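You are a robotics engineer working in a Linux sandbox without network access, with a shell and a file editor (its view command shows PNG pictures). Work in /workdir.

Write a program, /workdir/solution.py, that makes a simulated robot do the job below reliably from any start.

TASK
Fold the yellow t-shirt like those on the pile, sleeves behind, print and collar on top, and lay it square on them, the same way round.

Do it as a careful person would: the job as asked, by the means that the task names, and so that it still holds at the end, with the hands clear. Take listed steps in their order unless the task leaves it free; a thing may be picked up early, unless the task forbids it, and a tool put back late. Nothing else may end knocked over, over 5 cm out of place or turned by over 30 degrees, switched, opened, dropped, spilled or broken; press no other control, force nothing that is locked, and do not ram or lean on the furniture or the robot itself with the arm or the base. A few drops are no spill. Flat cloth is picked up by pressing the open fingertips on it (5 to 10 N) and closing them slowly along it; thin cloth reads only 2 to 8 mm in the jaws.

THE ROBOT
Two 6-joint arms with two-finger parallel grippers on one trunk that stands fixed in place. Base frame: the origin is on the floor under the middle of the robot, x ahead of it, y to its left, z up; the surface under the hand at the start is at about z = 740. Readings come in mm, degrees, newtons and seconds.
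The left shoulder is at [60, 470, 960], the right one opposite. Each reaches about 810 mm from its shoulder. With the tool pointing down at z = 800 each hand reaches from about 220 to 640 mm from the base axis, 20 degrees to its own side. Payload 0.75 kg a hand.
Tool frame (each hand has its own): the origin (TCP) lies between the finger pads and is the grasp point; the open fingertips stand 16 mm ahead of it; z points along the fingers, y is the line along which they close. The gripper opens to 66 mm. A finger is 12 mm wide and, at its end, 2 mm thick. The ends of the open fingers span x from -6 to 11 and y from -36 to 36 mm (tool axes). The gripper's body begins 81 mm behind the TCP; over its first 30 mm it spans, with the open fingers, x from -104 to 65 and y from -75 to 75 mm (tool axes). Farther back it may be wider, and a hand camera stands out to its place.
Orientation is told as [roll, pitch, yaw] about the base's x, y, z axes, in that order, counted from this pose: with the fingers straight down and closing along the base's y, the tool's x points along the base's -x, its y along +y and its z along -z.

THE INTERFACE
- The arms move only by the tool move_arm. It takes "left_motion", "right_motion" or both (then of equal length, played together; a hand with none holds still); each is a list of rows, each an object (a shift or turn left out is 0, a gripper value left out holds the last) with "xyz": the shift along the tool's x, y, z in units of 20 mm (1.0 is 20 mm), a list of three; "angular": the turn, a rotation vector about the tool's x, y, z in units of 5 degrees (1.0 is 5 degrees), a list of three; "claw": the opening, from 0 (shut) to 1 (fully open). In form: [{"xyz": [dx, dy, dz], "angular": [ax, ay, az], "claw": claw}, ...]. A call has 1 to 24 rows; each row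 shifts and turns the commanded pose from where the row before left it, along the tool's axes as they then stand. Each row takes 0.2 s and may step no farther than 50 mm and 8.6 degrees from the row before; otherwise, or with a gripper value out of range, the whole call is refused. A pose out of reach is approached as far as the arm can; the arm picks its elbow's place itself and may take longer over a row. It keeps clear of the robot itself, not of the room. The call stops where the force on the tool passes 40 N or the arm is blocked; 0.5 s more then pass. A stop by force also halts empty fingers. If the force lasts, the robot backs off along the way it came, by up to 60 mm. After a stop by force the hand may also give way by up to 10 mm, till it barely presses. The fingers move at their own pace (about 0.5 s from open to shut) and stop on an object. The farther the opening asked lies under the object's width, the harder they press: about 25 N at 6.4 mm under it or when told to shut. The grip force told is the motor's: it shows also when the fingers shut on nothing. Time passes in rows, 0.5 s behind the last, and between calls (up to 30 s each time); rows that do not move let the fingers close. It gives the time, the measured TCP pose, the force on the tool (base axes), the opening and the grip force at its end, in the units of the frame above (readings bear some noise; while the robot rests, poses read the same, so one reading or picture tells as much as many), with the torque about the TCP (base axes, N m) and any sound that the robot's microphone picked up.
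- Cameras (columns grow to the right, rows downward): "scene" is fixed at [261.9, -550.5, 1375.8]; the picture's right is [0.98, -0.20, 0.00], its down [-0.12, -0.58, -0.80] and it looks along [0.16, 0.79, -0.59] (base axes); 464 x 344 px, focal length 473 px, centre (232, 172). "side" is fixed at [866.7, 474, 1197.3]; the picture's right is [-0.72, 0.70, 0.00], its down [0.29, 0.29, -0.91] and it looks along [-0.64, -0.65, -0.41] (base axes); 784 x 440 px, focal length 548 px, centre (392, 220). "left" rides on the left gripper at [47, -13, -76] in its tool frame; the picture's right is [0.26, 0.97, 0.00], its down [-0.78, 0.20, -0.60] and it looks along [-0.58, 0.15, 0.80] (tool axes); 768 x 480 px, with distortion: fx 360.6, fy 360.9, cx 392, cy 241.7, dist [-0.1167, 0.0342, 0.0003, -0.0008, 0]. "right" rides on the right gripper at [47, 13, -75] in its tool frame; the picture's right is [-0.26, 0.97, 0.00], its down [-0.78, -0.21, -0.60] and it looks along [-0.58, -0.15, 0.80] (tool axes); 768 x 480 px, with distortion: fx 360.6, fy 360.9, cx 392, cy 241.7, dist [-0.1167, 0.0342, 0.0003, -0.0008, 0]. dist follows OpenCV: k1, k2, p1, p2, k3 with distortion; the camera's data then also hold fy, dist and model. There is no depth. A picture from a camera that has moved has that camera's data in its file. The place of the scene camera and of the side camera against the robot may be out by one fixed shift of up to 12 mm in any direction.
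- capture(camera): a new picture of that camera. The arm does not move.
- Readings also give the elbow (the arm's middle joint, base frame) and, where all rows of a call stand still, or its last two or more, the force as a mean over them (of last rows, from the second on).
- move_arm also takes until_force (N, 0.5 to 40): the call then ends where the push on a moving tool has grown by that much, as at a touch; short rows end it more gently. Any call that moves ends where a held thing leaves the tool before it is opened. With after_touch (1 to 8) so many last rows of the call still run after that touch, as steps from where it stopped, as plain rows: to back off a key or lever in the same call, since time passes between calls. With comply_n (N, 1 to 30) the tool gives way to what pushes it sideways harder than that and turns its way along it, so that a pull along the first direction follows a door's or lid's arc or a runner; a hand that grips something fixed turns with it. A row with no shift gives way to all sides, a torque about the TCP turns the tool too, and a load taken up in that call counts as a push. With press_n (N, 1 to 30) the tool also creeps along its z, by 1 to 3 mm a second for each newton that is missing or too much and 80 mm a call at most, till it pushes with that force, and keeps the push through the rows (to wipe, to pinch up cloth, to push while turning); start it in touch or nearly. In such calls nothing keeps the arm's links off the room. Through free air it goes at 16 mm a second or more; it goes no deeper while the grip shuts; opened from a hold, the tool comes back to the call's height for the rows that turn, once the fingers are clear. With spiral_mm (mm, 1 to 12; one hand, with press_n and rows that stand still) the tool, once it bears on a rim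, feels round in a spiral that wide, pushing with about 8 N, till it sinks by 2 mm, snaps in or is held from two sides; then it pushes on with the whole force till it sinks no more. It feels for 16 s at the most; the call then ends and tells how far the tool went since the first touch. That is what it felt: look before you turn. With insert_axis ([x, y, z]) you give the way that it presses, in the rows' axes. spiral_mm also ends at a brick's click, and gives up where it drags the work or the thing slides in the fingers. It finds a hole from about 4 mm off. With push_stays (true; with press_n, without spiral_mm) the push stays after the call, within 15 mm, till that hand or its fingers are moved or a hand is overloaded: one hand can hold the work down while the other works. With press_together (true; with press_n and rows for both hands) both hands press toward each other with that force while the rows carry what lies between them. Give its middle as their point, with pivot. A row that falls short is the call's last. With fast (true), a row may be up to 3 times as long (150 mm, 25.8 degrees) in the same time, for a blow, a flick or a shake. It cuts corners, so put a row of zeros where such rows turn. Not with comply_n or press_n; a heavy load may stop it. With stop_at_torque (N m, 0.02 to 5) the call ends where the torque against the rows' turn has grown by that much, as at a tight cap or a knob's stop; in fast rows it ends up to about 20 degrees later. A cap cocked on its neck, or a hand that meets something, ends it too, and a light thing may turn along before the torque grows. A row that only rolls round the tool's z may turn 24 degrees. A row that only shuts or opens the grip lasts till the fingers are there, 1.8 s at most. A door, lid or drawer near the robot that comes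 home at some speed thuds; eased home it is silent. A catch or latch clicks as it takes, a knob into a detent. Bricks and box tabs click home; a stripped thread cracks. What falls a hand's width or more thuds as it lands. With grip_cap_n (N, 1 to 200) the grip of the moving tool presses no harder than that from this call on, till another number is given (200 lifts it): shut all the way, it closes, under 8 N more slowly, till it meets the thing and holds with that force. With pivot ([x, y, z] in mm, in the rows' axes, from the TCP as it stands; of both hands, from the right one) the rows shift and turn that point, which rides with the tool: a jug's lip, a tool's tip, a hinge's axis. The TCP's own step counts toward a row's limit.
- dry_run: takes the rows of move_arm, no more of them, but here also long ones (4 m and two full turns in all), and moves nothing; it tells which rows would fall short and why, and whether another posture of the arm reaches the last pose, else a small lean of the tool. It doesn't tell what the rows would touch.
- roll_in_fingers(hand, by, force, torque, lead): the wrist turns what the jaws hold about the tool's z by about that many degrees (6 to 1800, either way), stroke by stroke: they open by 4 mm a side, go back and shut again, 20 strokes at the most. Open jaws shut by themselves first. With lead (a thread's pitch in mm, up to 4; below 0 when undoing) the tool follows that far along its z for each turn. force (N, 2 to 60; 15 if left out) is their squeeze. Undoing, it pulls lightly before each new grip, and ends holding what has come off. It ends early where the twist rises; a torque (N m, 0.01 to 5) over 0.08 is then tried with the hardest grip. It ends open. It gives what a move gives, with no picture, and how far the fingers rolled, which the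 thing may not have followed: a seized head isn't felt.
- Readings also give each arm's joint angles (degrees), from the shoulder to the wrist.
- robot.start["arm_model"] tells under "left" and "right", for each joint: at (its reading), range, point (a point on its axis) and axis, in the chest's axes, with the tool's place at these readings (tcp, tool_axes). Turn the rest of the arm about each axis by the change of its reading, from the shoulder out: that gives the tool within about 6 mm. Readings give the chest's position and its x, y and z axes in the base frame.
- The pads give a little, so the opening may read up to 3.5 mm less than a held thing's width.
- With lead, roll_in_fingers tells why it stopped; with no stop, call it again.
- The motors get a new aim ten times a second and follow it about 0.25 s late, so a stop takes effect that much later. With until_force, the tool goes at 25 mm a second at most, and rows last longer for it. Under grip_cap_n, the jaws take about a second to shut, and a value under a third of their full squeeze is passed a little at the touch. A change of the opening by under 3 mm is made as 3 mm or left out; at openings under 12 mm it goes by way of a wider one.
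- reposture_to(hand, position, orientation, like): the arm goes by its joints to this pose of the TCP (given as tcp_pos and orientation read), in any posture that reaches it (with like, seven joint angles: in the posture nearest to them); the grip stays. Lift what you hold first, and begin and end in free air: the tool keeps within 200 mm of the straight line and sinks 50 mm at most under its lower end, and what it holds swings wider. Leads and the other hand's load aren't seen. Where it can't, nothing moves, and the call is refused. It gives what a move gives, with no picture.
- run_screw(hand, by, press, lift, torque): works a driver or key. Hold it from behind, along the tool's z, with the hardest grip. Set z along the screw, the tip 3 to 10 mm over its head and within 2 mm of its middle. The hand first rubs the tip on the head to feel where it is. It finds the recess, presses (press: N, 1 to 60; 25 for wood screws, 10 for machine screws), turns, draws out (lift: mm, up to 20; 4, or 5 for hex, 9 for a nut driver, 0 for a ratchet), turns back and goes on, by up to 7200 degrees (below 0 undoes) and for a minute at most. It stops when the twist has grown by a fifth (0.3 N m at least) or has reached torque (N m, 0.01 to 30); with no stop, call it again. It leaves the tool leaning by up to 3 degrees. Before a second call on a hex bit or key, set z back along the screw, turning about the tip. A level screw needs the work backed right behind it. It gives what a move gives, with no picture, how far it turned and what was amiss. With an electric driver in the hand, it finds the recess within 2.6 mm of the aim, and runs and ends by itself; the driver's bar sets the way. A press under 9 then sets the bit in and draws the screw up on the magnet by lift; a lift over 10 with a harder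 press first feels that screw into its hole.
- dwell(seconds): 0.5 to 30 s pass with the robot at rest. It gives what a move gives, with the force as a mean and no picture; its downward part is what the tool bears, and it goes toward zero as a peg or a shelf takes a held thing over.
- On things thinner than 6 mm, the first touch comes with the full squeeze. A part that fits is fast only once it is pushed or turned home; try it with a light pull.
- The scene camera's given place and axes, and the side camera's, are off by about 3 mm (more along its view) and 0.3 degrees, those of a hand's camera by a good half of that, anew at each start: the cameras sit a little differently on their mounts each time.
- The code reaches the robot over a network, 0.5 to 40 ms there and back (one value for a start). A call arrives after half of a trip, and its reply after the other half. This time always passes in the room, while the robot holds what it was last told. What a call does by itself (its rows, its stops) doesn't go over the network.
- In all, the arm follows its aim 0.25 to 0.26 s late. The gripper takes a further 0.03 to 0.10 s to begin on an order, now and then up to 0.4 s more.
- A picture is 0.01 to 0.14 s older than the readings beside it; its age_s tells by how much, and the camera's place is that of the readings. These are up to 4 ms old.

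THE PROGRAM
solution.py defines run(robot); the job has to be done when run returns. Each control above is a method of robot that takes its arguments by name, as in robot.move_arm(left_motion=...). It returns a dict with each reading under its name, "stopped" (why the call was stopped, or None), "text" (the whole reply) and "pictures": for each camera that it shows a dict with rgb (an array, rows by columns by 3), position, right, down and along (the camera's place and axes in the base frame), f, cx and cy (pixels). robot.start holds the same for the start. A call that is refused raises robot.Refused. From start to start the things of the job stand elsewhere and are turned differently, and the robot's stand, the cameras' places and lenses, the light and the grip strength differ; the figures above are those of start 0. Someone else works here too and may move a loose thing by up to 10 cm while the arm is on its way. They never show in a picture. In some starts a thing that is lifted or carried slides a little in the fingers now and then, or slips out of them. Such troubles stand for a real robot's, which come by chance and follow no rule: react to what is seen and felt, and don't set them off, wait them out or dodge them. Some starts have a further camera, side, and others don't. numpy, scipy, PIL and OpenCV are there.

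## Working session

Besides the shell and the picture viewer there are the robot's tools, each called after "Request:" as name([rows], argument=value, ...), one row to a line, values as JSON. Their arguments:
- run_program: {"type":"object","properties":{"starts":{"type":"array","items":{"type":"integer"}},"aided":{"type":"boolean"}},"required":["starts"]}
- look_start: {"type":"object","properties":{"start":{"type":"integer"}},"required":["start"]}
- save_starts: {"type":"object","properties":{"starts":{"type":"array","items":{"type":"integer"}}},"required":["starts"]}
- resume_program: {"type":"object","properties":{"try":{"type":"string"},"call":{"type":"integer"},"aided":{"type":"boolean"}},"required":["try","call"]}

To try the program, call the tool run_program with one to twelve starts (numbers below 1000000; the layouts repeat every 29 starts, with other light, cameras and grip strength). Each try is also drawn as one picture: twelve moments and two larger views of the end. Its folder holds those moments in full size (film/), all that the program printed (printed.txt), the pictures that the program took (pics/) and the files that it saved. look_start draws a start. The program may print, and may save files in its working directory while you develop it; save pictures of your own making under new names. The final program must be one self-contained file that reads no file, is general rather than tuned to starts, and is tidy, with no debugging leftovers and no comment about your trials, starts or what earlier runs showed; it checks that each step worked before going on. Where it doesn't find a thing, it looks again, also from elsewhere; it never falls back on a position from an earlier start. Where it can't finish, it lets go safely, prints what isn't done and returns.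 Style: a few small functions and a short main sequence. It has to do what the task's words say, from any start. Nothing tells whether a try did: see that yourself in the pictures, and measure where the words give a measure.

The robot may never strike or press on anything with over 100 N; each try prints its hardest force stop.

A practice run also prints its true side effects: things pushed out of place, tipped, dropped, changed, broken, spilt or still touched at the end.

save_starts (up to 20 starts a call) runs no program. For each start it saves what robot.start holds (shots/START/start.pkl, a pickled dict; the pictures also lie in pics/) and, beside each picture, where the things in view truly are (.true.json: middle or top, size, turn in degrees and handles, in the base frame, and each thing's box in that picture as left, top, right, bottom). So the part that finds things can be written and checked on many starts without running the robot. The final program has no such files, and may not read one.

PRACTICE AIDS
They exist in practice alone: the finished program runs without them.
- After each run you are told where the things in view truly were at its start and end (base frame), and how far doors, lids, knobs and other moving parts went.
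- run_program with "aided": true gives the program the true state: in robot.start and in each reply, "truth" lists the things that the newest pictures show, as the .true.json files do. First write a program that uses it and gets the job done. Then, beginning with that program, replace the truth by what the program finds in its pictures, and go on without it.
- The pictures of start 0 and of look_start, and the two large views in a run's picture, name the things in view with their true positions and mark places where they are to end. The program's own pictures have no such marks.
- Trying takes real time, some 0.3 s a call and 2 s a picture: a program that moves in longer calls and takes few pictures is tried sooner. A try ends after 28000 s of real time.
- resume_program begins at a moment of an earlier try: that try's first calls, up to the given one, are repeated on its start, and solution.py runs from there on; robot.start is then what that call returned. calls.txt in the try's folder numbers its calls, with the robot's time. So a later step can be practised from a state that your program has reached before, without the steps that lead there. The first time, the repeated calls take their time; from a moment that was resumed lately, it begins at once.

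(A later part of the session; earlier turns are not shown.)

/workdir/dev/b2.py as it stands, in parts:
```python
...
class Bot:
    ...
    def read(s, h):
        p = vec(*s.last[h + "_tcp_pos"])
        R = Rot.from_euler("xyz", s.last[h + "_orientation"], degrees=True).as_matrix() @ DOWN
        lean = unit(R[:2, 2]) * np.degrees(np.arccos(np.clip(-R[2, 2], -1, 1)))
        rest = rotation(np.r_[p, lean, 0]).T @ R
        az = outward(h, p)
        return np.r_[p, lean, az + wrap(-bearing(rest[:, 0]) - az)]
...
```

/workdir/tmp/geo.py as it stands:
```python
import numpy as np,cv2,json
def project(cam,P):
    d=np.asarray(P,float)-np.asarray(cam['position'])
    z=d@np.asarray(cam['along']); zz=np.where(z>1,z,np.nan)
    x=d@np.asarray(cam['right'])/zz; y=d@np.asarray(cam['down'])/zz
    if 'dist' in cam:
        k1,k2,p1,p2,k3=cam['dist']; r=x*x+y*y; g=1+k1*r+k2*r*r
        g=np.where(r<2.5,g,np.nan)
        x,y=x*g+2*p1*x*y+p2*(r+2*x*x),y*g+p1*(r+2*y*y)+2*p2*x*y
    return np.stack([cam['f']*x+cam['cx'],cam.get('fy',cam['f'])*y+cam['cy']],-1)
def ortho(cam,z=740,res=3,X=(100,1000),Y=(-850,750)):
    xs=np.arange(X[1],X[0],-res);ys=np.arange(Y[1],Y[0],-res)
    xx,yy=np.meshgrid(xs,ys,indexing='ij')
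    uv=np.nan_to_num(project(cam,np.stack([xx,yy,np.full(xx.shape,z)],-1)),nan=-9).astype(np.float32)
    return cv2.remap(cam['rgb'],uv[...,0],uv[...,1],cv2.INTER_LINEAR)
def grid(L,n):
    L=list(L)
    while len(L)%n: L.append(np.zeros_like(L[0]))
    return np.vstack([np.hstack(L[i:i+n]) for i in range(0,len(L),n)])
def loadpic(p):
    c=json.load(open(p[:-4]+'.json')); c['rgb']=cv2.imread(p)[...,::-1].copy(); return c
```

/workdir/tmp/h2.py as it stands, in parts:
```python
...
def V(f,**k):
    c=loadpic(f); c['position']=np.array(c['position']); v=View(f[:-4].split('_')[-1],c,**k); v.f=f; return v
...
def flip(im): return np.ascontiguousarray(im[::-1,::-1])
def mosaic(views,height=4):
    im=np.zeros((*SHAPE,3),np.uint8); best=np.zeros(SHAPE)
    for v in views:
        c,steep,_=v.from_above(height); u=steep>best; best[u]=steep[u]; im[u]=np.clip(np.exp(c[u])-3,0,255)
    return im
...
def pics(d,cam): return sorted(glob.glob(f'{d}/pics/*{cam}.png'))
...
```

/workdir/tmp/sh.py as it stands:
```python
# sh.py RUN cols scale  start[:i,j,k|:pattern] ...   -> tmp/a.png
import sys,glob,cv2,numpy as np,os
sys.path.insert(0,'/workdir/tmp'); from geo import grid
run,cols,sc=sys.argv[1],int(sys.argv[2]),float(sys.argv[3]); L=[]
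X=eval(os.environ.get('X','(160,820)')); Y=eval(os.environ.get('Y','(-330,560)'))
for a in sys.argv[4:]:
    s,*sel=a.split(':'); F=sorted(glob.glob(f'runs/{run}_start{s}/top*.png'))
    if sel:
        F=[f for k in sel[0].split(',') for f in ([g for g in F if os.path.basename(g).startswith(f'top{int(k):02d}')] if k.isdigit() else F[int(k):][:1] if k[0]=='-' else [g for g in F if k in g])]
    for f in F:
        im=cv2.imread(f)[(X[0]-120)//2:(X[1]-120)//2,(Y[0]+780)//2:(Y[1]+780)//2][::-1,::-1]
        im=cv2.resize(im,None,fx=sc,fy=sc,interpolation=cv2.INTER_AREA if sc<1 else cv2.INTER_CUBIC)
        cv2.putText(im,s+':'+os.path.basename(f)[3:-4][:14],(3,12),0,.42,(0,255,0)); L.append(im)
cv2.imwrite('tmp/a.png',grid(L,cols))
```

View /workdir/tmp/a1.png

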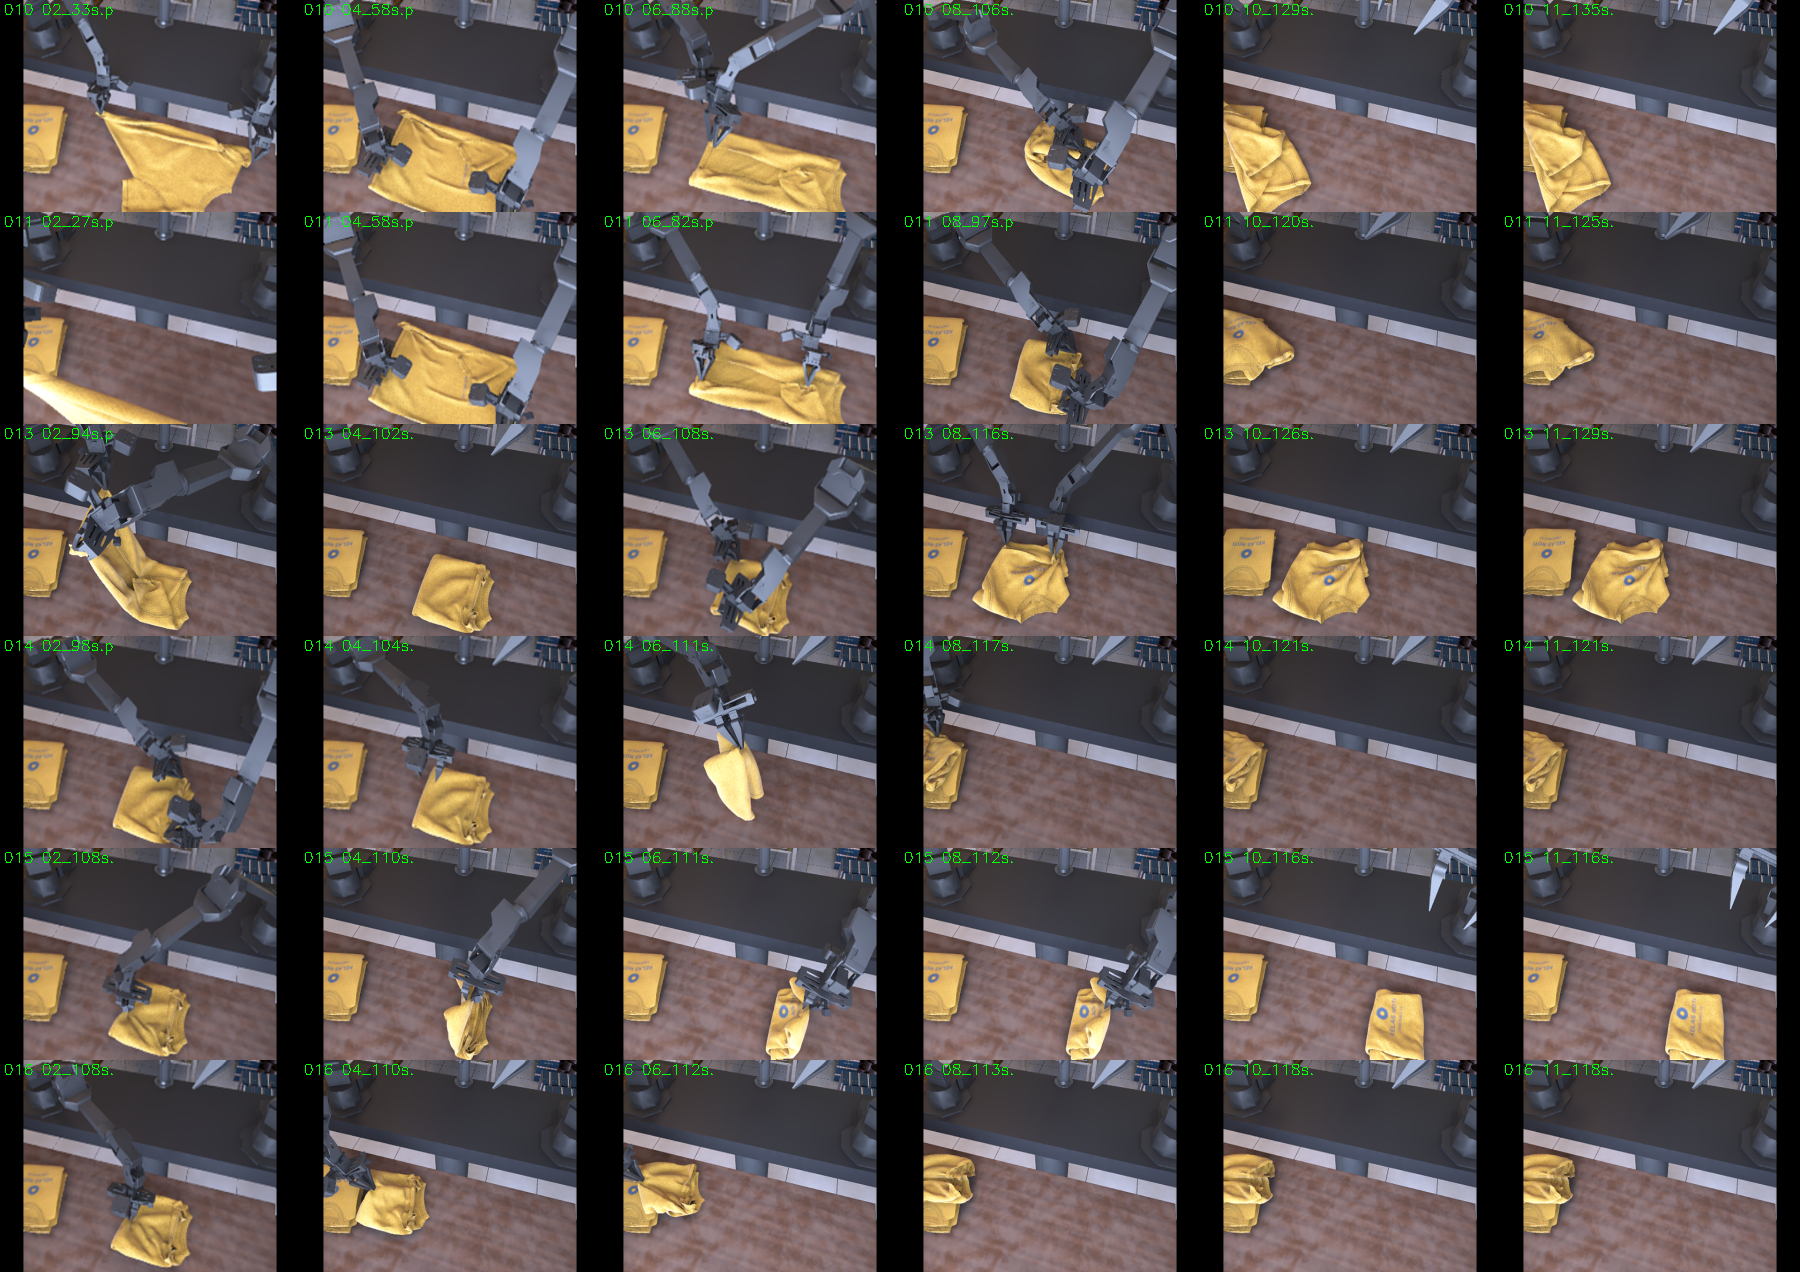

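View /workdir/tmp/a2.png

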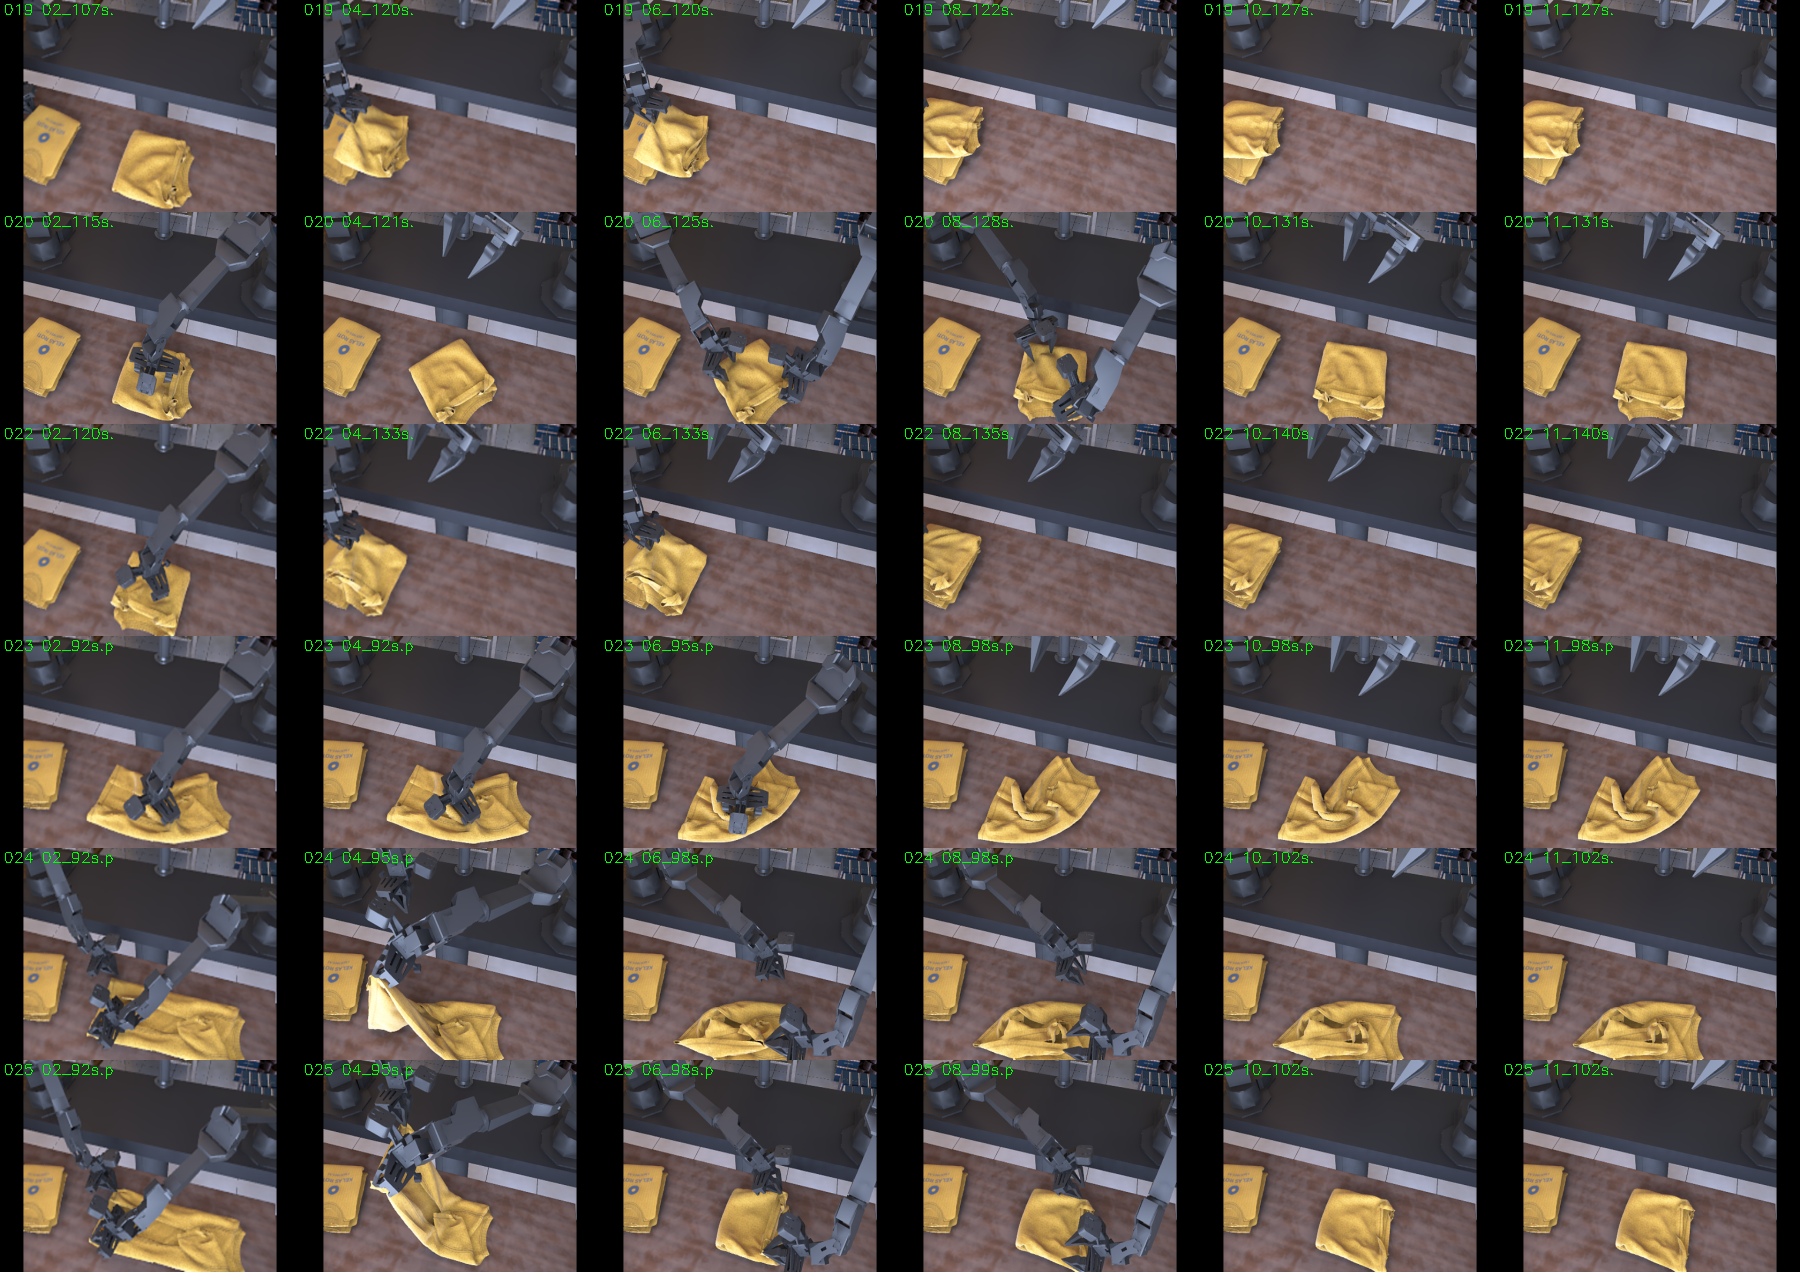

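```bash
cd /workdir && X="(230,760)" Y="(-170,470)" python3 tmp/sh.py 027 4 1.4 0:5,6,7,8 11:5,6 22:12,13 && cp tmp/a.png tmp/a1.png; grep -A14 "flat True" runs/027_start0/log.txt | head -18 | cut -c1-150;  grep -A14 "flat True" runs/027_start19/log.txt | head -18 | cut -c1-150
```

```text
65s #39 flat True (420+332j) -87.3 -92.2 88.5 9.8 (442+195j)
69s #40   . left 9 [538. 310. 846.   0.   0.   3.] err [-4.  1. -0.] F [-9.  3. -1.] w 40.0
69s #40   . right 9 [ 543. -119.  846.    3.    1.    4.] err [ 2. -4. -1.] F [-11.  -9.  -1.] w 39.8
70s #41   . left 2 [538. 310. 784.   0.   0.   3.] err [ 2. -1.  5.] F [ 3. -1.  3.] w 40.0
70s #41   . right 2 [ 543. -119.  784.    2.    0.    4.] err [ 3. -1.  3.] F [-1. -1.  2.] w 39.8
71s #42   . left 3 [537. 311. 748.   0.   0.   3.] err [ 3. -2.  9.] F [0. 0. 9.] w 40.1
71s #42   . right 3 [ 540. -118.  750.    2.    0.    4.] err [5. 1. 7.] F [3. 1. 6.] w 39.4
72s #43   . left 1 [537. 311. 748.   0.   0.   3.] err [ 4. -8. 10.] F [-2.  0. 10.] w 2.6
72s #43   . right 1 [ 540. -118.  750.    2.    0.    4.] err [3. 6. 8.] F [7. 5. 7.] w 1.9
76s #44   . left 17 [ 790.  363. 1150.   75.  -10.   -0.] err [-0. -2. -5.] F [-6.  2. -1.] w 2.4
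76s #44   . right 17 [ 690.  -55. 1150.   72.   43.    0.] err [-1.  2. -6.] F [-8. -6. -2.] w 1.5
80s #45   . left 17 [312. 363. 764.  30.   0.  -0.] err [ 6. -5.  5.] F [ 3. -0.  4.] w 2.4
80s #45   . right 17 [312. -55. 764.  30.   0.   0.] err [4. 2. 6.] F [1. 2. 3.] w 1.5
86s #46   . left 1 [312. 363. 764.  30.   0.  -0.] err [ 3. -5.  3.] F [ 2. -1.  0.] w 28.4
86s #46   . right 1 [312. -55. 764.  30.   0.   0.] err [3. 1. 4.] F [-0.  1.  1.] w 27.5
--
110s #63 flat True (394+357j) -82.5 -87.5 90.6 10.5 (437+220j)
114s #64   . left 9 [514. 344. 846.   0.   0.   8.] err [-5.  1.  0.] F [-8.  3.  1.] w 40.0
68s #39 flat True (441+315j) -108.4 -101.4 96.9 7.2 (478+75j)
72s #40   . left 10 [ 530.  228.  846.    0.    0. -108.] err [-1.  9.  0.] F [-9.  5. -0.] w 39.9
72s #40   . right 10 [ 371. -146.  846.    0.    0.  -17.] err [ 1. -4.  2.] F [-6. -6.  1.] w 38.9
73s #41   . left 2 [ 530.  228.  784.    0.    0. -108.] err [6. 5. 3.] F [1. 0. 2.] w 39.9
73s #41   . right 2 [ 371. -146.  784.    0.    0.  -17.] err [ 6. -0.  7.] F [1. 1. 2.] w 38.9
74s #42   . left 3 [ 524.  222.  750.    0.    0. -108.] err [7. 2. 8.] F [1. 0. 6.] w 39.6
74s #42   . right 3 [ 365. -146.  746.    0.    0.  -17.] err [ 7.  3. 10.] F [ 1. -0.  8.] w 38.6
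76s #43   . left 1 [ 524.  222.  750.    0.    0. -108.] err [7. 1. 8.] F [-4.  4.  6.] w 3.0
76s #43   . right 1 [ 365. -146.  746.    0.    0.  -17.] err [ 7.  6. 11.] F [1. 2. 9.] w 2.6
81s #44   . left 19 [ 790.  363. 1150.   75.  -10.  -90.] err [-0. -7. -9.] F [-15.   1.  -4.] w 3.0
81s #44   . right 19 [ 690.  -55. 1150.   72.   43.    0.] err [-2.  4. -6.] F [-14.  -9.  -4.] w 2.3
85s #45   . left 17 [312. 363. 764.  30.   0. -90.] err [ 6. -2.  2.] F [ 1. -0.  1.] w 2.6
85s #45   . right 17 [312. -55. 764.  30.   0.   0.] err [5. 8. 8.] F [1. 2. 3.] w 2.3
86s #46   . left 1 [312. 363. 764.  30.   0. -90.] err [ 4. -2.  0.] F [0. 0. 0.] w 27.7
86s #46   . right 1 [312. -55. 764.  30.   0.   0.] err [4. 6. 5.] F [0. 2. 2.] w 28.4
```

View /workdir/tmp/a1.png

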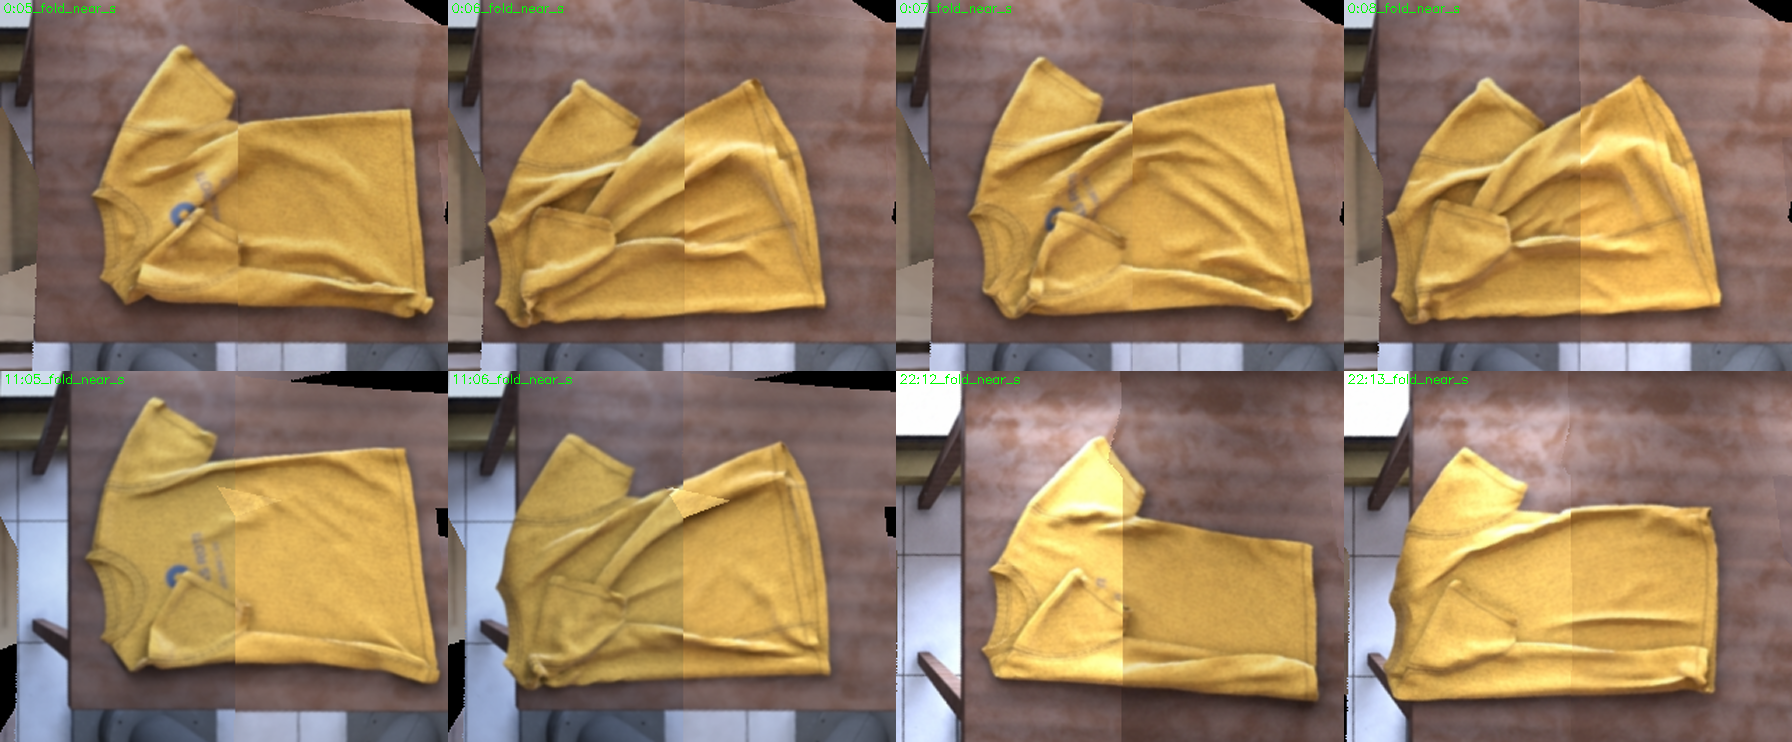

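```bash
cd /workdir && sed -n '/^def take/,$p' runs/009_start24/solution.py | cut -c1-210 | head -150; ls runs/009_start24/pics | tr '\n' ' '
```

```text
000_left.json 000_left.png 000_right.json 000_right.png 000_scene.json 000_scene.png 000_side.json 000_side.png 002_left.json 002_left.png 003_right.json 003_right.png 011_scene.json 011_scene.png 012_side.json 012_side.png 015_scene.json 015_scene.png 016_side.json 016_side.png 017_right.json 017_right.png 024_scene.json 024_scene.png 025_side.json 025_side.png 031_scene.json 031_scene.png 032_side.json 032_side.png 033_left.json 033_left.png 040_scene.json 040_scene.png 041_side.json 041_side.png 043_scene.json 043_scene.png 044_side.json 044_side.png 048_scene.json 048_scene.png 049_side.json 049_side.png 050_left.json 050_left.png 051_right.json 051_right.png 059_scene.json 059_scene.png 060_side.json 060_side.png 062_scene.json 062_scene.png 063_side.json 063_side.png 067_scene.json 067_scene.png 068_side.json 068_side.png 069_left.json 069_left.png 070_right.json 070_right.png 076_scene.json 076_scene.png 077_side.json 077_side.png 081_scene.json 081_scene.png 082_side.json 082_side.png 083_left.json 083_left.png 084_right.json 084_right.png 091_scene.json 091_scene.png 092_side.json 092_side.png 094_scene.json 094_scene.png 095_side.json 095_side.png 100_scene.json 100_scene.png 101_side.json 101_side.png 102_left.json 102_left.png 103_right.json 103_right.png 110_scene.json 110_scene.png 111_side.json 111_side.png 113_scene.json 113_scene.png 114_side.json 114_side.png 116_scene.json 116_scene.png 117_side.json 117_side.png 121_scene.json 121_scene.png 122_side.json 122_side.png 123_right.json 123_right.png 
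```

```bash
cd /workdir && grep -n "^def " runs/009_start24/solution.py | tr '\n' ' ' | cut -c1-1500; echo; awk '/^def (pinch|grab|take)/{p=1} p' runs/009_start24/solution.py | tail -135 | cut -c1-220; cat tmp/s3.py | head -40
```

```text
12:def log(*a): 15:def vec(*a): 18:def unit(v): 21:def bearing(v): 24:def heading(a): 27:def wrap(a, period=360): 30:def rotation(pose): 34:def slack(hand, p, lean): 46:def outward(hand, p): 49:def aim(hand, p, yaw=None, lean=(0, 0)): 52:def reachable(hand, pose): 59:def level(hand, p, close): 73:def up(pose, dz): 141:def pinch(b, spots, opening=40, top=TABLE, lift=40): 160:def let_go(b, hands, opening=.4, back=35): 165:def view(hand, x, y, z=1280): 185:def lay(b, L, R, drop, far, yaws, tilt=40, low=22): 195:def overview(b, right=True): 199:def run(robot): 

    az = outward(hand, (x, y))
    return aim(hand, vec(x, y, z), az - 160 * side, 36 * heading(az))

NECK, TIP, HEM = vec(20, 0), vec(108, 268), vec(475, 170)
FOLD = 111

class Frame:
    """u runs from the collar to the hem, v across"""
    def __init__(s, model, seen):
        m, w = (np.array([complex(*p[:2]) for p in P]) for P in (model, seen))
        s.k = np.vdot(m - m.mean(), w - w.mean()); s.k /= abs(s.k)
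        s.o = w.mean() - s.k * m.mean()
        s.angle = np.degrees(np.angle(s.k))
        log("frame", np.round(s.o), round(s.angle), np.round((w - s.o) / s.k - m))
    def __call__(s, u, v):
        z = s.o + s.k * complex(u, v)
        return vec(z.real, z.imag)

def lay(b, L, R, drop, far, yaws, tilt=40, low=22):
    """the hands start at x = far and end at L and R"""
    ends = dict(left=L, right=R)
    rise = {h: aim(h, np.r_[b.cmd[h][:2], max(900, b.cmd[h][2])], b.cmd[h][5]) for h in HANDS}
    high = {h: aim(h, vec(x, ends[h][1], TABLE + drop + 45), y, (20, 0)) for h, x, y in zip(HANDS, far, yaws)}
    mid = {h: aim(h, vec((rise[h][0] + high[h][0]) / 2 - 40, (rise[h][1] + high[h][1]) / 2, TABLE + drop + 20), y, (10, 0)) for h, y in zip(HANDS, yaws)}
    b.go(**{h: [rise[h], mid[h], high[h]] for h in HANDS})
    b.snap('scene', 'side')
    b.go(**{h: [up(high[h], -30), aim(h, np.r_[ends[h] + (60, 0), TABLE + 85], y, (tilt, 0)), aim(h, np.r_[ends[h], TABLE + low], y, (tilt, 0))] for h, y in zip(HANDS, yaws)})

def overview(b, right=True):
    b.swift(left=view('left', 450, 300), right=view('right', 430, -130, 1240) if right else None, claw=1)
    b.snap('scene', 'side', 'left', *(['right'] if right else []))

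def run(robot):
    b = Bot(robot)
    b.side = 'side' in robot.start['pictures']
    th = [t for t in robot.start['truth'] if 'own_corners' in t][0]
    c = np.array(th['centre'])
    var = [478, 463, 440, 461, 432, 466, 391, 389, 444, 409, 359, 499].index(int(c[0]))
    log('variant', var)
    b.pile = max((t for t in robot.start['truth'] if 'size' in t), key=lambda t: t['centre'][2])
    OP = (40, 52, 30)[var % 3]; BITE = (20, 28, 16)[var % 3]
    see = lambda: b.snap('scene', 'side')
    own = lambda: np.array(b.truth['own_corners'])[:, :2]
    b.swift(left=view('left', 450, 330), right=view('right', 450, -440))
    b.snap('left', 'right')
    yA = max(-200, b.pile['centre'][1] + 200)
    s = own()[2]; d = unit(c[:2] - s)
    pinch(b, {'left': (s + 15 * d + 26 * heading(bearing(d) + 90), bearing(d) - 90)}, 52)
    b.go(left=[aim('left', vec(400, 100, 1000)), aim('left', vec(400, 30, 1370), None, 70 * heading(-52))])
    see()
    o = np.array(b.truth['own_corners']); drop = o[0, 2] - TABLE
    b.go(left=[aim('left', vec(400, 70, 1370 - drop - 60), None, 60 * heading(-50)), aim('left', vec(400, 260, 1370 - drop - 170), None, 40 * heading(-32))])
    b.swift(right=aim('right', vec(340, -60, 980), 70))
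    see(); b.snap('right')
    pinch(b, {'right': (own()[0] + (-20, 15), 0)}, 40)
    lay(b, vec(290, yA + 560), vec(290, yA), 300, (660, 660), (-90, 90), 20, 35)
    let_go(b, ['left'], 1)
    overview(b, False)
    # the shoulder
    F = Frame([NECK, TIP], [b.truth['neck'], own()[3]])
    P = pinch(b, {'left': (F(55, 110), F.angle + 90)}, OP)
    y = max(-130, yA)
    yl = P['left'][5] - F.angle - 90
    lay(b, vec(305, y + 418), vec(265, y), 400, (780, 690), (yl, 90), 20, 25)
    see()
    let_go(b, HANDS)
    overview(b)
    # the fold line
    o = own()
    F = Frame([NECK, TIP, HEM], [b.truth['neck'], o[2], o[1]])
    P = pinch(b, {'left': (F(45, FOLD - OP / 2), F.angle + 90), 'right': (F(460, FOLD - OP / 2), F.angle + 90)}, OP)
    yaws = [P[h][5] - F.angle - 90 for h in HANDS]
    XN, YH = 300, -65
    lay(b, vec(XN + OP / 2, YH + 435), vec(XN + OP / 2, YH + 12), 365, (790, 690), yaws, 45)
    see()
    let_go(b, HANDS)
    overview(b)
    # the far flap
    o = own()
    F = Frame([NECK, TIP, HEM], [b.truth['neck'], o[3], o[0]])
    tip, hem = o[3] + heading(F.angle) * 15 - heading(F.angle + 90) * (BITE + 5), o[0] - heading(F.angle) * 15 - heading(F.angle + 90) * BITE
    P = pinch(b, {'left': (tip, F.angle + 90), 'right': (hem, F.angle + 90)}, OP, lift=0)
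    n = heading(F.angle + 90)
    paths = {}
    for h, q in (('left', tip), ('right', hem)):
        r = (q - F(0, FOLD)) @ n
        paths[h] = [aim(h, np.r_[q - n * r * (1 - np.cos(a)), TABLE + 26 + .7 * r * np.sin(a)], P[h][5] + k * ((-90 if h == 'left' else 90) - P[h][5]), 45 * k * n) for k, a in ((k, k * np.pi) for k in (.2, .4, .6, .8, 1)
    b.go(**paths)
    see()
    let_go(b, HANDS)
    overview(b)
    # the half fold
    a = heading(F.angle)
    if var % 4 < 3:
        P = pinch(b, {'left': (F(475 - BITE, 80), F.angle), 'right': (F(475 - BITE, -80), F.angle)}, OP)
        side = dict(left=80, right=-80)
        def at(y, z): return {h: aim(h, np.r_[F(0, v)[0], y + (F(0, v) - F(0, 0))[1], TABLE + z], P[h][5]) for h, v in side.items()}
        W = [at(-50, 150), at(-50, 310)]
        b.go(**{h: [w[h] for w in W] for h in HANDS})
        see()
        yc = b.truth['neck'][1] + 20 - BITE
        W = [at(yc - 230, 230), at(yc - 130, 170), at(yc - 50, 90), at(yc, 35)]
        b.go(**{h: [w[h] for w in W] for h in HANDS})
        see()
        let_go(b, HANDS)
    else:
        P = pinch(b, {'left': (F(475 - BITE, 0), F.angle)}, OP)
        r = 237 - BITE
        b.go(left=[aim('left', np.r_[F(237 + r * np.cos(k * np.pi), 0), TABLE + 35 + .7 * r * np.sin(k * np.pi)], P['left'][5]) for k in (.2, .4, .6, .8, 1)])
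        see()
        let_go(b, ['left'])
    overview(b)
    # the carry
    o = own(); neck = np.array(b.truth['neck'][:2])
    length = 240 + ((o[0] + o[1]) / 2 - neck + 20 * a) @ a / 2
    G = lambda u, v: neck + a * (u - 20) + n * v
    v = (-107, -107, 0, 107)[var // 3]
    corner = G(length, v); d = unit(G(length / 2, 0) - corner)
    deep = 40 if v else 28
    P = pinch(b, {'right': (corner + deep * d, bearing(-d))}, 60)
    pile = b.pile; pc = np.array(pile['centre'][:2]); pa = pile['yaw'] + 90
    goal = pc - 122 * heading(pa) + v * heading(pa + 90); d2 = unit(pc - goal); span = 2 * np.linalg.norm(pc - goal) - deep
    end = goal + deep * d2
    yaw = P['right'][5] + bearing(d2) - bearing(d) + 180
    yaw = outward('right', end) + wrap(yaw - outward('right', end))
    b.go(right=[aim('right', np.r_[corner + d * 120, TABLE + 200], P['right'][5]), aim('right', np.r_[corner + d * 140, 781 + span + 60], P['right'][5])])
    see()
    b.go(right=aim('right', np.r_[end + d2 * (span + 25), 781 + span + 50], yaw))
    see()
    b.go(right=[aim('right', np.r_[end + d2 * (span + 20), 781 + span + 15], yaw), aim('right', np.r_[end + d2 * 50, 781 + 65], yaw, 30 * d2), aim('right', np.r_[end - 8 * d2, 781 + 24], yaw, 40 * d2)], step=35)
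    see()
    let_go(b, ['right'], .5)
    b.swift(right=view('right', pc[0], pc[1] - 70, 1200), claw=1)
    see(); b.snap('right')
    print(b.last['t'], var)
import sys,glob,json; sys.path.insert(0,'/workdir/tmp')
from geo import *
L=[]
for s in [24,11,14,6,28,10,18,21]:
    F=sorted(glob.glob(f'runs/009_start{s}/pics/*left.png'))
    h=[t for f in glob.glob(f'shots/{s}/pics/*.true.json') for t in json.load(open(f))['things'] if 'own_corners' in t][0]
    c=h['centre']
    im=ortho(loadpic(F[1]),z=746,res=1,X=(c[0]-180,c[0]+180),Y=(c[1]-180,c[1]+180)).copy()
    p=h['own_corners'][2]; cv2.circle(im,(int(c[1]+180-p[1]),int(c[0]+180-p[0])),3,(0,255,0),-1)
    L.append(im)
cv2.imwrite('tmp/a.png',grid(L,4)[...,::-1])
```

```bash
cd /workdir && cat > tmp/t4.py <<'E'
exec(open('/workdir/tmp/h2.py').read())
import re
L=[]
for s in [24,11,14,6,28,10,18,21,3,5,7,9]:
    d=f'runs/009_start{s}'; F=pics(d,'left')
    print(s,[l.strip()[:60] for l in open(d+'/log.txt') if l.startswith(('variant','pinch','width'))][:8])
    for k in (3,4):
        if k>=len(F): L.append(np.zeros((265,320,3),np.uint8)); continue
        f=F[k]; g=[r for r in pics(d,'right') if r>f][0]
        im=flip(mosaic([V(f),V(g)])[(230-120)//2:(760-120)//2,(-170+780)//2:(470+780)//2]); cv2.putText(im,f'{s}:{k}',(3,12),0,.45,(0,255,0)); L.append(im)
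cv2.imwrite('tmp/a.png',grid(L,6)[...,::-1])
E
python3 tmp/t4.py | cut -c1-330; grep -v "^\[" runs/009_start24/log.txt | head -12 | cut -c1-200
```

```text
24 ['variant 5', 'pinch left [424.9 206.2] -9.819300638757895 close 0.0', 'pinch right [349.   5.] 0 close 0.0', 'pinch left [510.8 225.3] -44.69614095528226 close 0.0', 'pinch left [504.3 307.3] -4.218986426348351 close 0.0', 'pinch right [ 473.7 -106.6] -4.218986426348351 close 0.0', 'pinch left [648.9 288.2] -0.41462984640423
11 ['variant 1', 'pinch left [390.  68.] -34.28687697720896 close -1.421085471', 'pinch right [417.   5.] 0 close 0.0', 'pinch left [524.2 164. ] -43.22797638281267 close 0.0', 'pinch left [509.2 305.9] 1.0415165633653487 close 0.0', 'pinch right [ 516.7 -109.1] 1.0415165633653487 close 0.0', 'pinch left [638.3 282.4] 0.99924151
14 ['variant 7', 'pinch left [316.8 203.9] -33.84005613496724 close -1.4210854', 'pinch right [419.  28.] 0 close 0.0', 'pinch left [472.6 160. ] -36.574406143235294 close -1.421085', 'pinch left [497.4 252. ] -10.71683794445373 close -1.4210854', 'pinch right [ 420.2 -155.8] -10.71683794445373 close 0.0', 'pinch left [644.2 293
6 ['variant 9', 'pinch left [359.9 143.3] -15.350136492424426 close 0.0', 'pinch right [399.  30.] 0 close 0.0', 'pinch left [518.3 157.8] -42.283198942023404 close 0.0', 'pinch left [514.2 300.7] -3.9334610814559454 close 1.4210854', 'pinch right [ 485.7 -113.3] -3.9334610814559454 close 0.0', 'pinch left [639.6 247.7] -5.90804
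28 ['variant 11', 'pinch left [476.5  70. ] 2.1610794882263775 close 1.42108547', 'pinch right [427.  14.] 0 close 0.0', 'pinch left [486.7 112.1] -36.84646799752812 close 1.42108547', 'pinch left [520.3 252.7] -12.04394312561837 close 0.0', 'pinch right [ 433.7 -153.2] -12.04394312561837 close 0.0', 'pinch left [653.7 290.4] -1
10 ['variant 8', 'pinch left [383.4 193.3] -24.128402930267868 close 0.0', 'pinch right [417.  15.] 0 close 0.0', 'pinch left [479.8 219.3] -39.77333958003908 close 0.0', 'pinch left [485.4 263.1] -7.942356921095566 close -1.4210854', 'pinch right [ 428.  -147.9] -7.942356921095566 close 0.0', 'pinch left [659.4 279.9] -2.464710
18 ['variant 0', 'pinch left [417.4 127.3] -24.128402930267868 close 1.4210854', 'pinch right [383.  12.] 0 close 0.0', 'pinch left [502.1 139.2] -35.35987581230323 close -1.4210854', 'pinch left [510.6 270.2] -12.446825710422544 close 0.0', 'pinch right [ 421.1 -135.1] -12.446825710422544 close 0.0', 'pinch left [648.8 294.7] 2
21 ['variant 3', 'pinch left [379.9 168.6] -42.34580448659338 close 0.0', 'pinch right [422.  23.] 0 close 0.0', 'pinch left [503.5 153.3] -37.66845943971852 close 1.42108547', 'pinch left [510.7 273.6] -8.26461328166917 close 0.0', 'pinch right [ 451.  -137.1] -8.26461328166917 close 0.0', 'pinch left [638.2 372.9] 21.392140781
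3 ['variant 4', 'pinch left [382.1 162.5] -15.871178611456997 close -1.421085', 'pinch right [399.  40.] 0 close 0.0', 'pinch left [461.1  76.5] -43.094077935358456 close 0.0', 'pinch left [446.2 235.2] 2.505645833970263 close -1.42108547', 'pinch right [ 464.4 -179.4] 2.505645833970263 close 0.0', 'pinch left [331.8 126.5] -28.
5 ['variant 10', 'pinch left [292.4 172.7] -28.739795291688047 close 0.0', 'pinch right [412.  41.] 0 close 0.0', 'pinch left [492.4 216.7] -33.321327481236054 close 0.0', 'pinch left [440.4 255.9] -8.836043977074866 close 0.0', 'pinch right [ 376.6 -154.2] -8.836043977074866 close 0.0', 'pinch left [656.5 389.3] 23.010888857584
7 ['variant 6', 'pinch left [334.1  98.3] -20.99871903438701 close 1.42108547', 'pinch right [414.  28.] 0 close 0.0', 'pinch left [493.4 133.7] -37.31345821391312 close 1.42108547', 'pinch left [508.6 283.1] -8.021015575285858 close 1.42108547', 'pinch right [ 450.7 -127.8] -8.021015575285858 close 0.0', 'pinch left [636.5 247.
9 ['variant 2', 'pinch left [370.6 129.4] -31.42956561483851 close 0.0', 'pinch right [409.  28.] 0 close 0.0', 'pinch left [472.7 102.7] -44.421232378709135 close 0.0', 'pinch left [500.6 277.8] -7.312647570156571 close 0.0', 'pinch right [ 447.8 -133.9] -7.312647570156571 close 0.0', 'pinch left [534.  407.7] 16.21305654044367
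variant 5
    left 9 cmd [ 450.  330. 1280.   34.  -12. -180.] err [-2.  3. -4. -1. -0.  1.] F [-5.9, 1.6, -6.5] w 66.0 0.1
    right 9 cmd [ 450. -440. 1280.   36.    3.  164.] err [-2. -5. -4. -1.  1. -1.] F [-5.5, 0.5, -7.1] w 66.0 0.1
pinch left [424.9 206.2] -9.819300638757895 close 0.0
    left 6 cmd [ 451.  202.  846.    0.    0. -100.] err [-4.  1.  0. -1. -0. -0.] F [-6.0, 4.2, -0.8] w 52.0 0.2
    left 6 cmd [ 451.  202.  750.    0.    0. -100.] err [ 2. -4.  9.  1. -1.  0.] F [-3.7, 2.8, 9.8] w 51.8 0.1
    left 1 cmd [ 451.  202.  750.    0.    0. -100.] err [ 5. -5.  9.  1. -1.  0.] F [2.8, -1.9, 10.0] w 4.5 27.9
    left 2 cmd [ 451.  202.  796.    0.    0. -100.] err [ -5.   1. -10.  -1.   0.   0.] F [0.4, -1.0, -4.2] w 4.5 28.4
    left 17 cmd [ 400.   30. 1370.   45.  -57.  -52.] err [ 2.  1. -4. -0.  1.  0.] F [0.6, 1.0, -0.8] w 4.5 26.7
    left 9 cmd [ 400.  260. 1080.   34.  -21.  -32.] err [ 2. -3. -3. -1. -0. -0.] F [6.1, -3.3, 1.1] w 4.2 26.7
    right 6 cmd [340. -60. 980.   0.   0.  70.] err [ 2. -4.  3. -0. -0.  1.] F [-4.5, -8.1, -3.4] w 66.0 0.2
pinch right [349.   5.] 0 close 0.0
```

View /workdir/tmp/a.png

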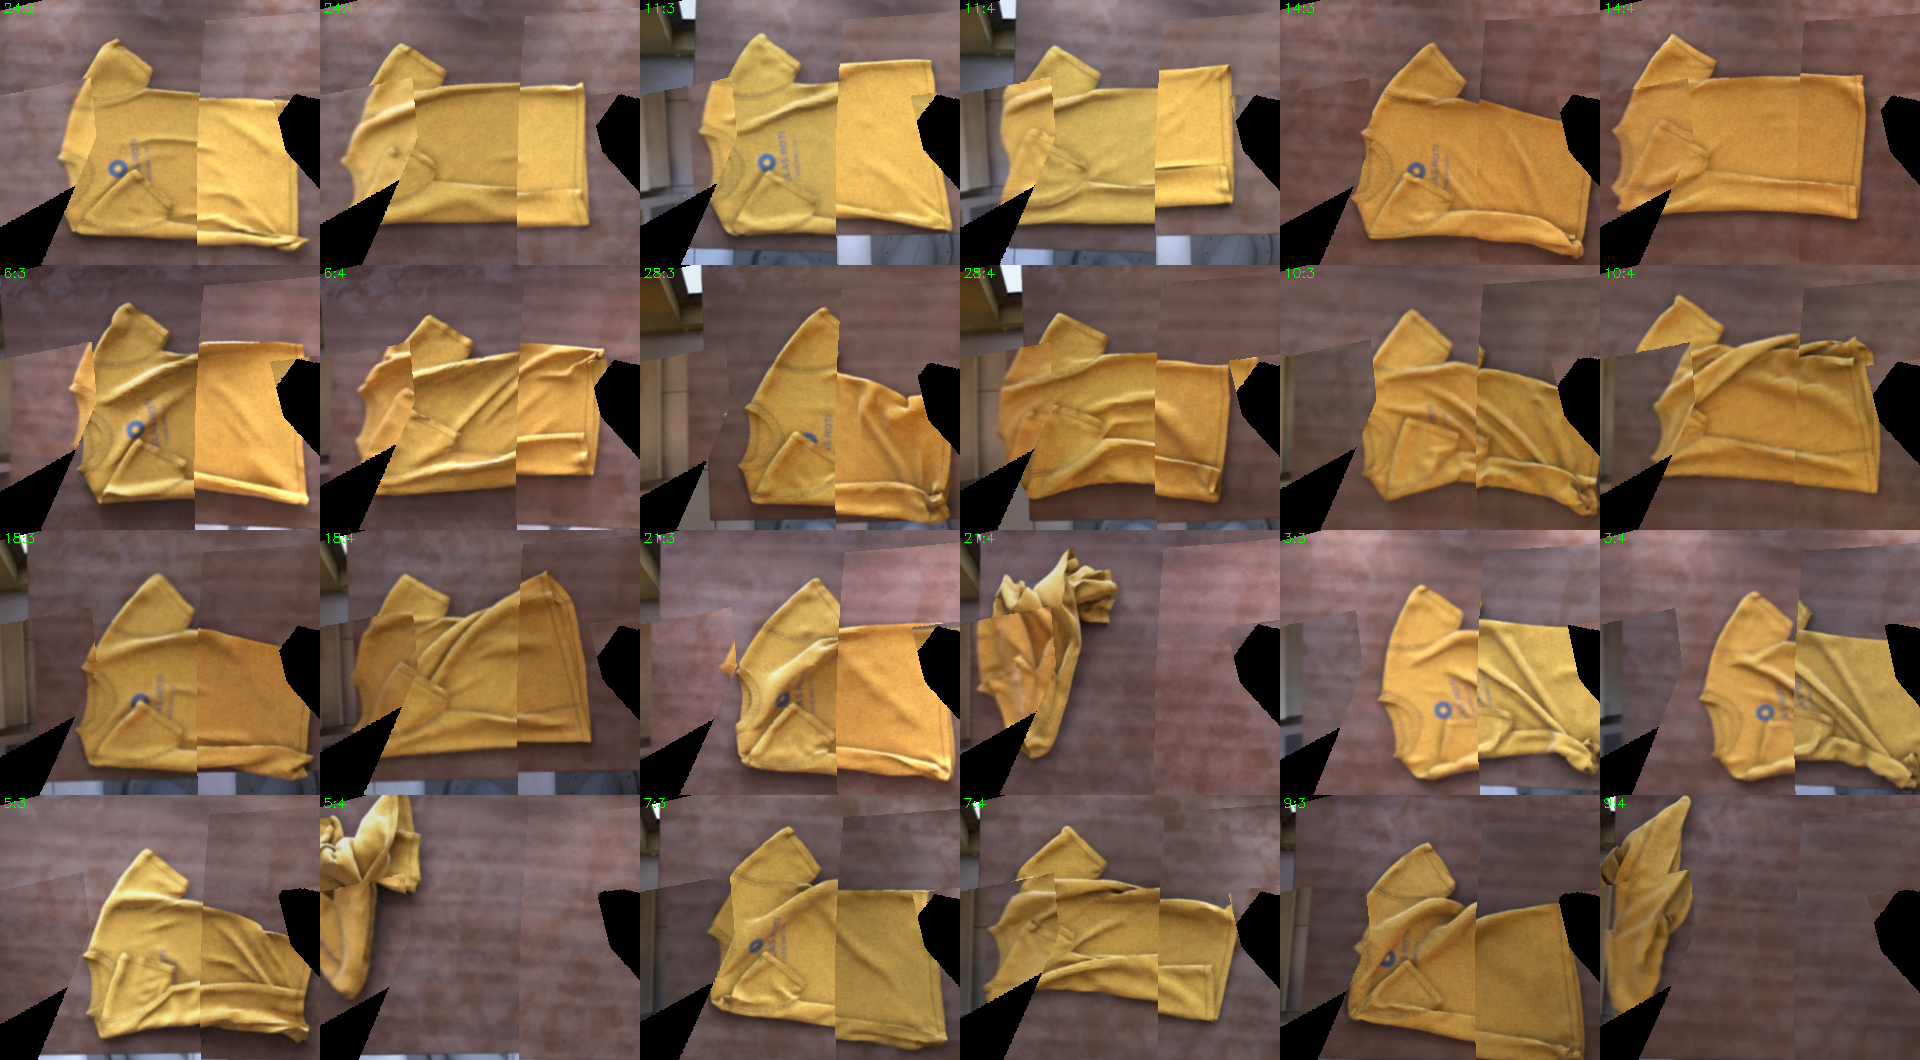

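```bash
cd /workdir && for s in 24 11 14 6 28 10 18 7 21 5 9 3; do echo -n "$s $(grep '^variant' runs/009_start$s/log.txt): "; grep -E "^    (left|right) 1 cmd" runs/009_start$s/log.txt | awk '$NF>10{printf "%s%s ", substr($1,1,1), $(NF-1)}'; echo; done; for s in 0 2 11 17 19 22 23; do echo -n "$s: "; grep -E "\. (left|right) 1 " runs/027_start$s/log.txt | awk '$NF<15{printf "%s%s%s ", $2, substr($4,1,1), $NF}'; echo; done
```

```text
24 variant 5: l4.5 r3.2 l3.2 l2.2 r2.5 l2.5 r1.8 l0.0 r0.0 r3.0 
11 variant 1: l4.7 r2.5 r2.3 l0.0 r0.0 r2.0 
14 variant 7: l4.5 r5.9 l3.5 l3.4 r2.4 l2.2 r1.8 l3.8 
6 variant 9: l4.8 r3.3 l3.3 l3.3 r3.1 l2.0 r2.4 r3.3 
28 variant 11: l4.9 r3.8 l3.0 l3.0 r2.3 l1.9 r2.7 r3.4 
10 variant 8: l4.4 r5.7 l2.3 r0.0 l0.0 r0.0 
18 variant 0: l4.2 r5.1 l2.9 l3.2 r2.6 l2.6 r0.0 l0.0 r0.0 r3.8 
7 variant 6: l4.2 r3.1 l3.5 l3.1 r2.1 l2.4 r3.1 l0.0 r3.8 
21 variant 3: l4.3 r2.6 l3.0 l3.0 r1.0 l3.0 r0.0 l0.0 r0.0 l0.0 r0.0 
5 variant 10: l4.0 r4.6 l4.0 l2.3 l0.0 r0.0 l0.0 r0.0 r0.0 
9 variant 2: l4.2 r4.0 l3.1 l3.0 r0.0 l0.0 r0.0 r0.0 r0.0 
3 variant 4: l4.5 r5.3 l3.4 l3.9 r4.5 l0.0 r0.0 r0.0 
0: #11l4.8 #20r6.5 #31l2.0 #43l2.6 #43r1.9 #55l2.6 #55r1.9 #67l2.4 #67r1.9 #79l2.6 #79r1.9 
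2: #11l4.5 #20r7.3 #37l3.6 #46r3.4 #63l3.4 #72r3.4 #83l3.1 
11: #11l4.5 #20r3.8 #31l2.0 #43l2.9 #43r2.1 #65l2.9 #74r4.8 #91l4.7 #100r4.9 #104r5.5 #108r7.4 
17: #11l4.7 #20r5.9 #37l2.2 #46r4.0 #57l0.0 #61l2.2 
19: #11l3.6 #20r9.6 #31l3.3 #43l3.0 #43r2.6 #55l3.6 #55r2.6 #66l4.3 #66r4.3 #77l6.3 #106r5.9 
22: #11l5.4 #20r8.4 #31l3.0 #53l5.7 #62r4.5 #79l5.4 #88r6.3 #99l3.3 #111l3.3 #111r2.4 #123l0.0 #123r1.8 #127l2.7 #138l4.8 #138r2.4 #149l5.1 #177r6.3 
23: #19l3.6 #28r8.4 #44l6.6 #48l3.6 #57r6.3 #68l3.3 #80l2.7 #80r2.7 #83l2.7 #83r2.7 
```

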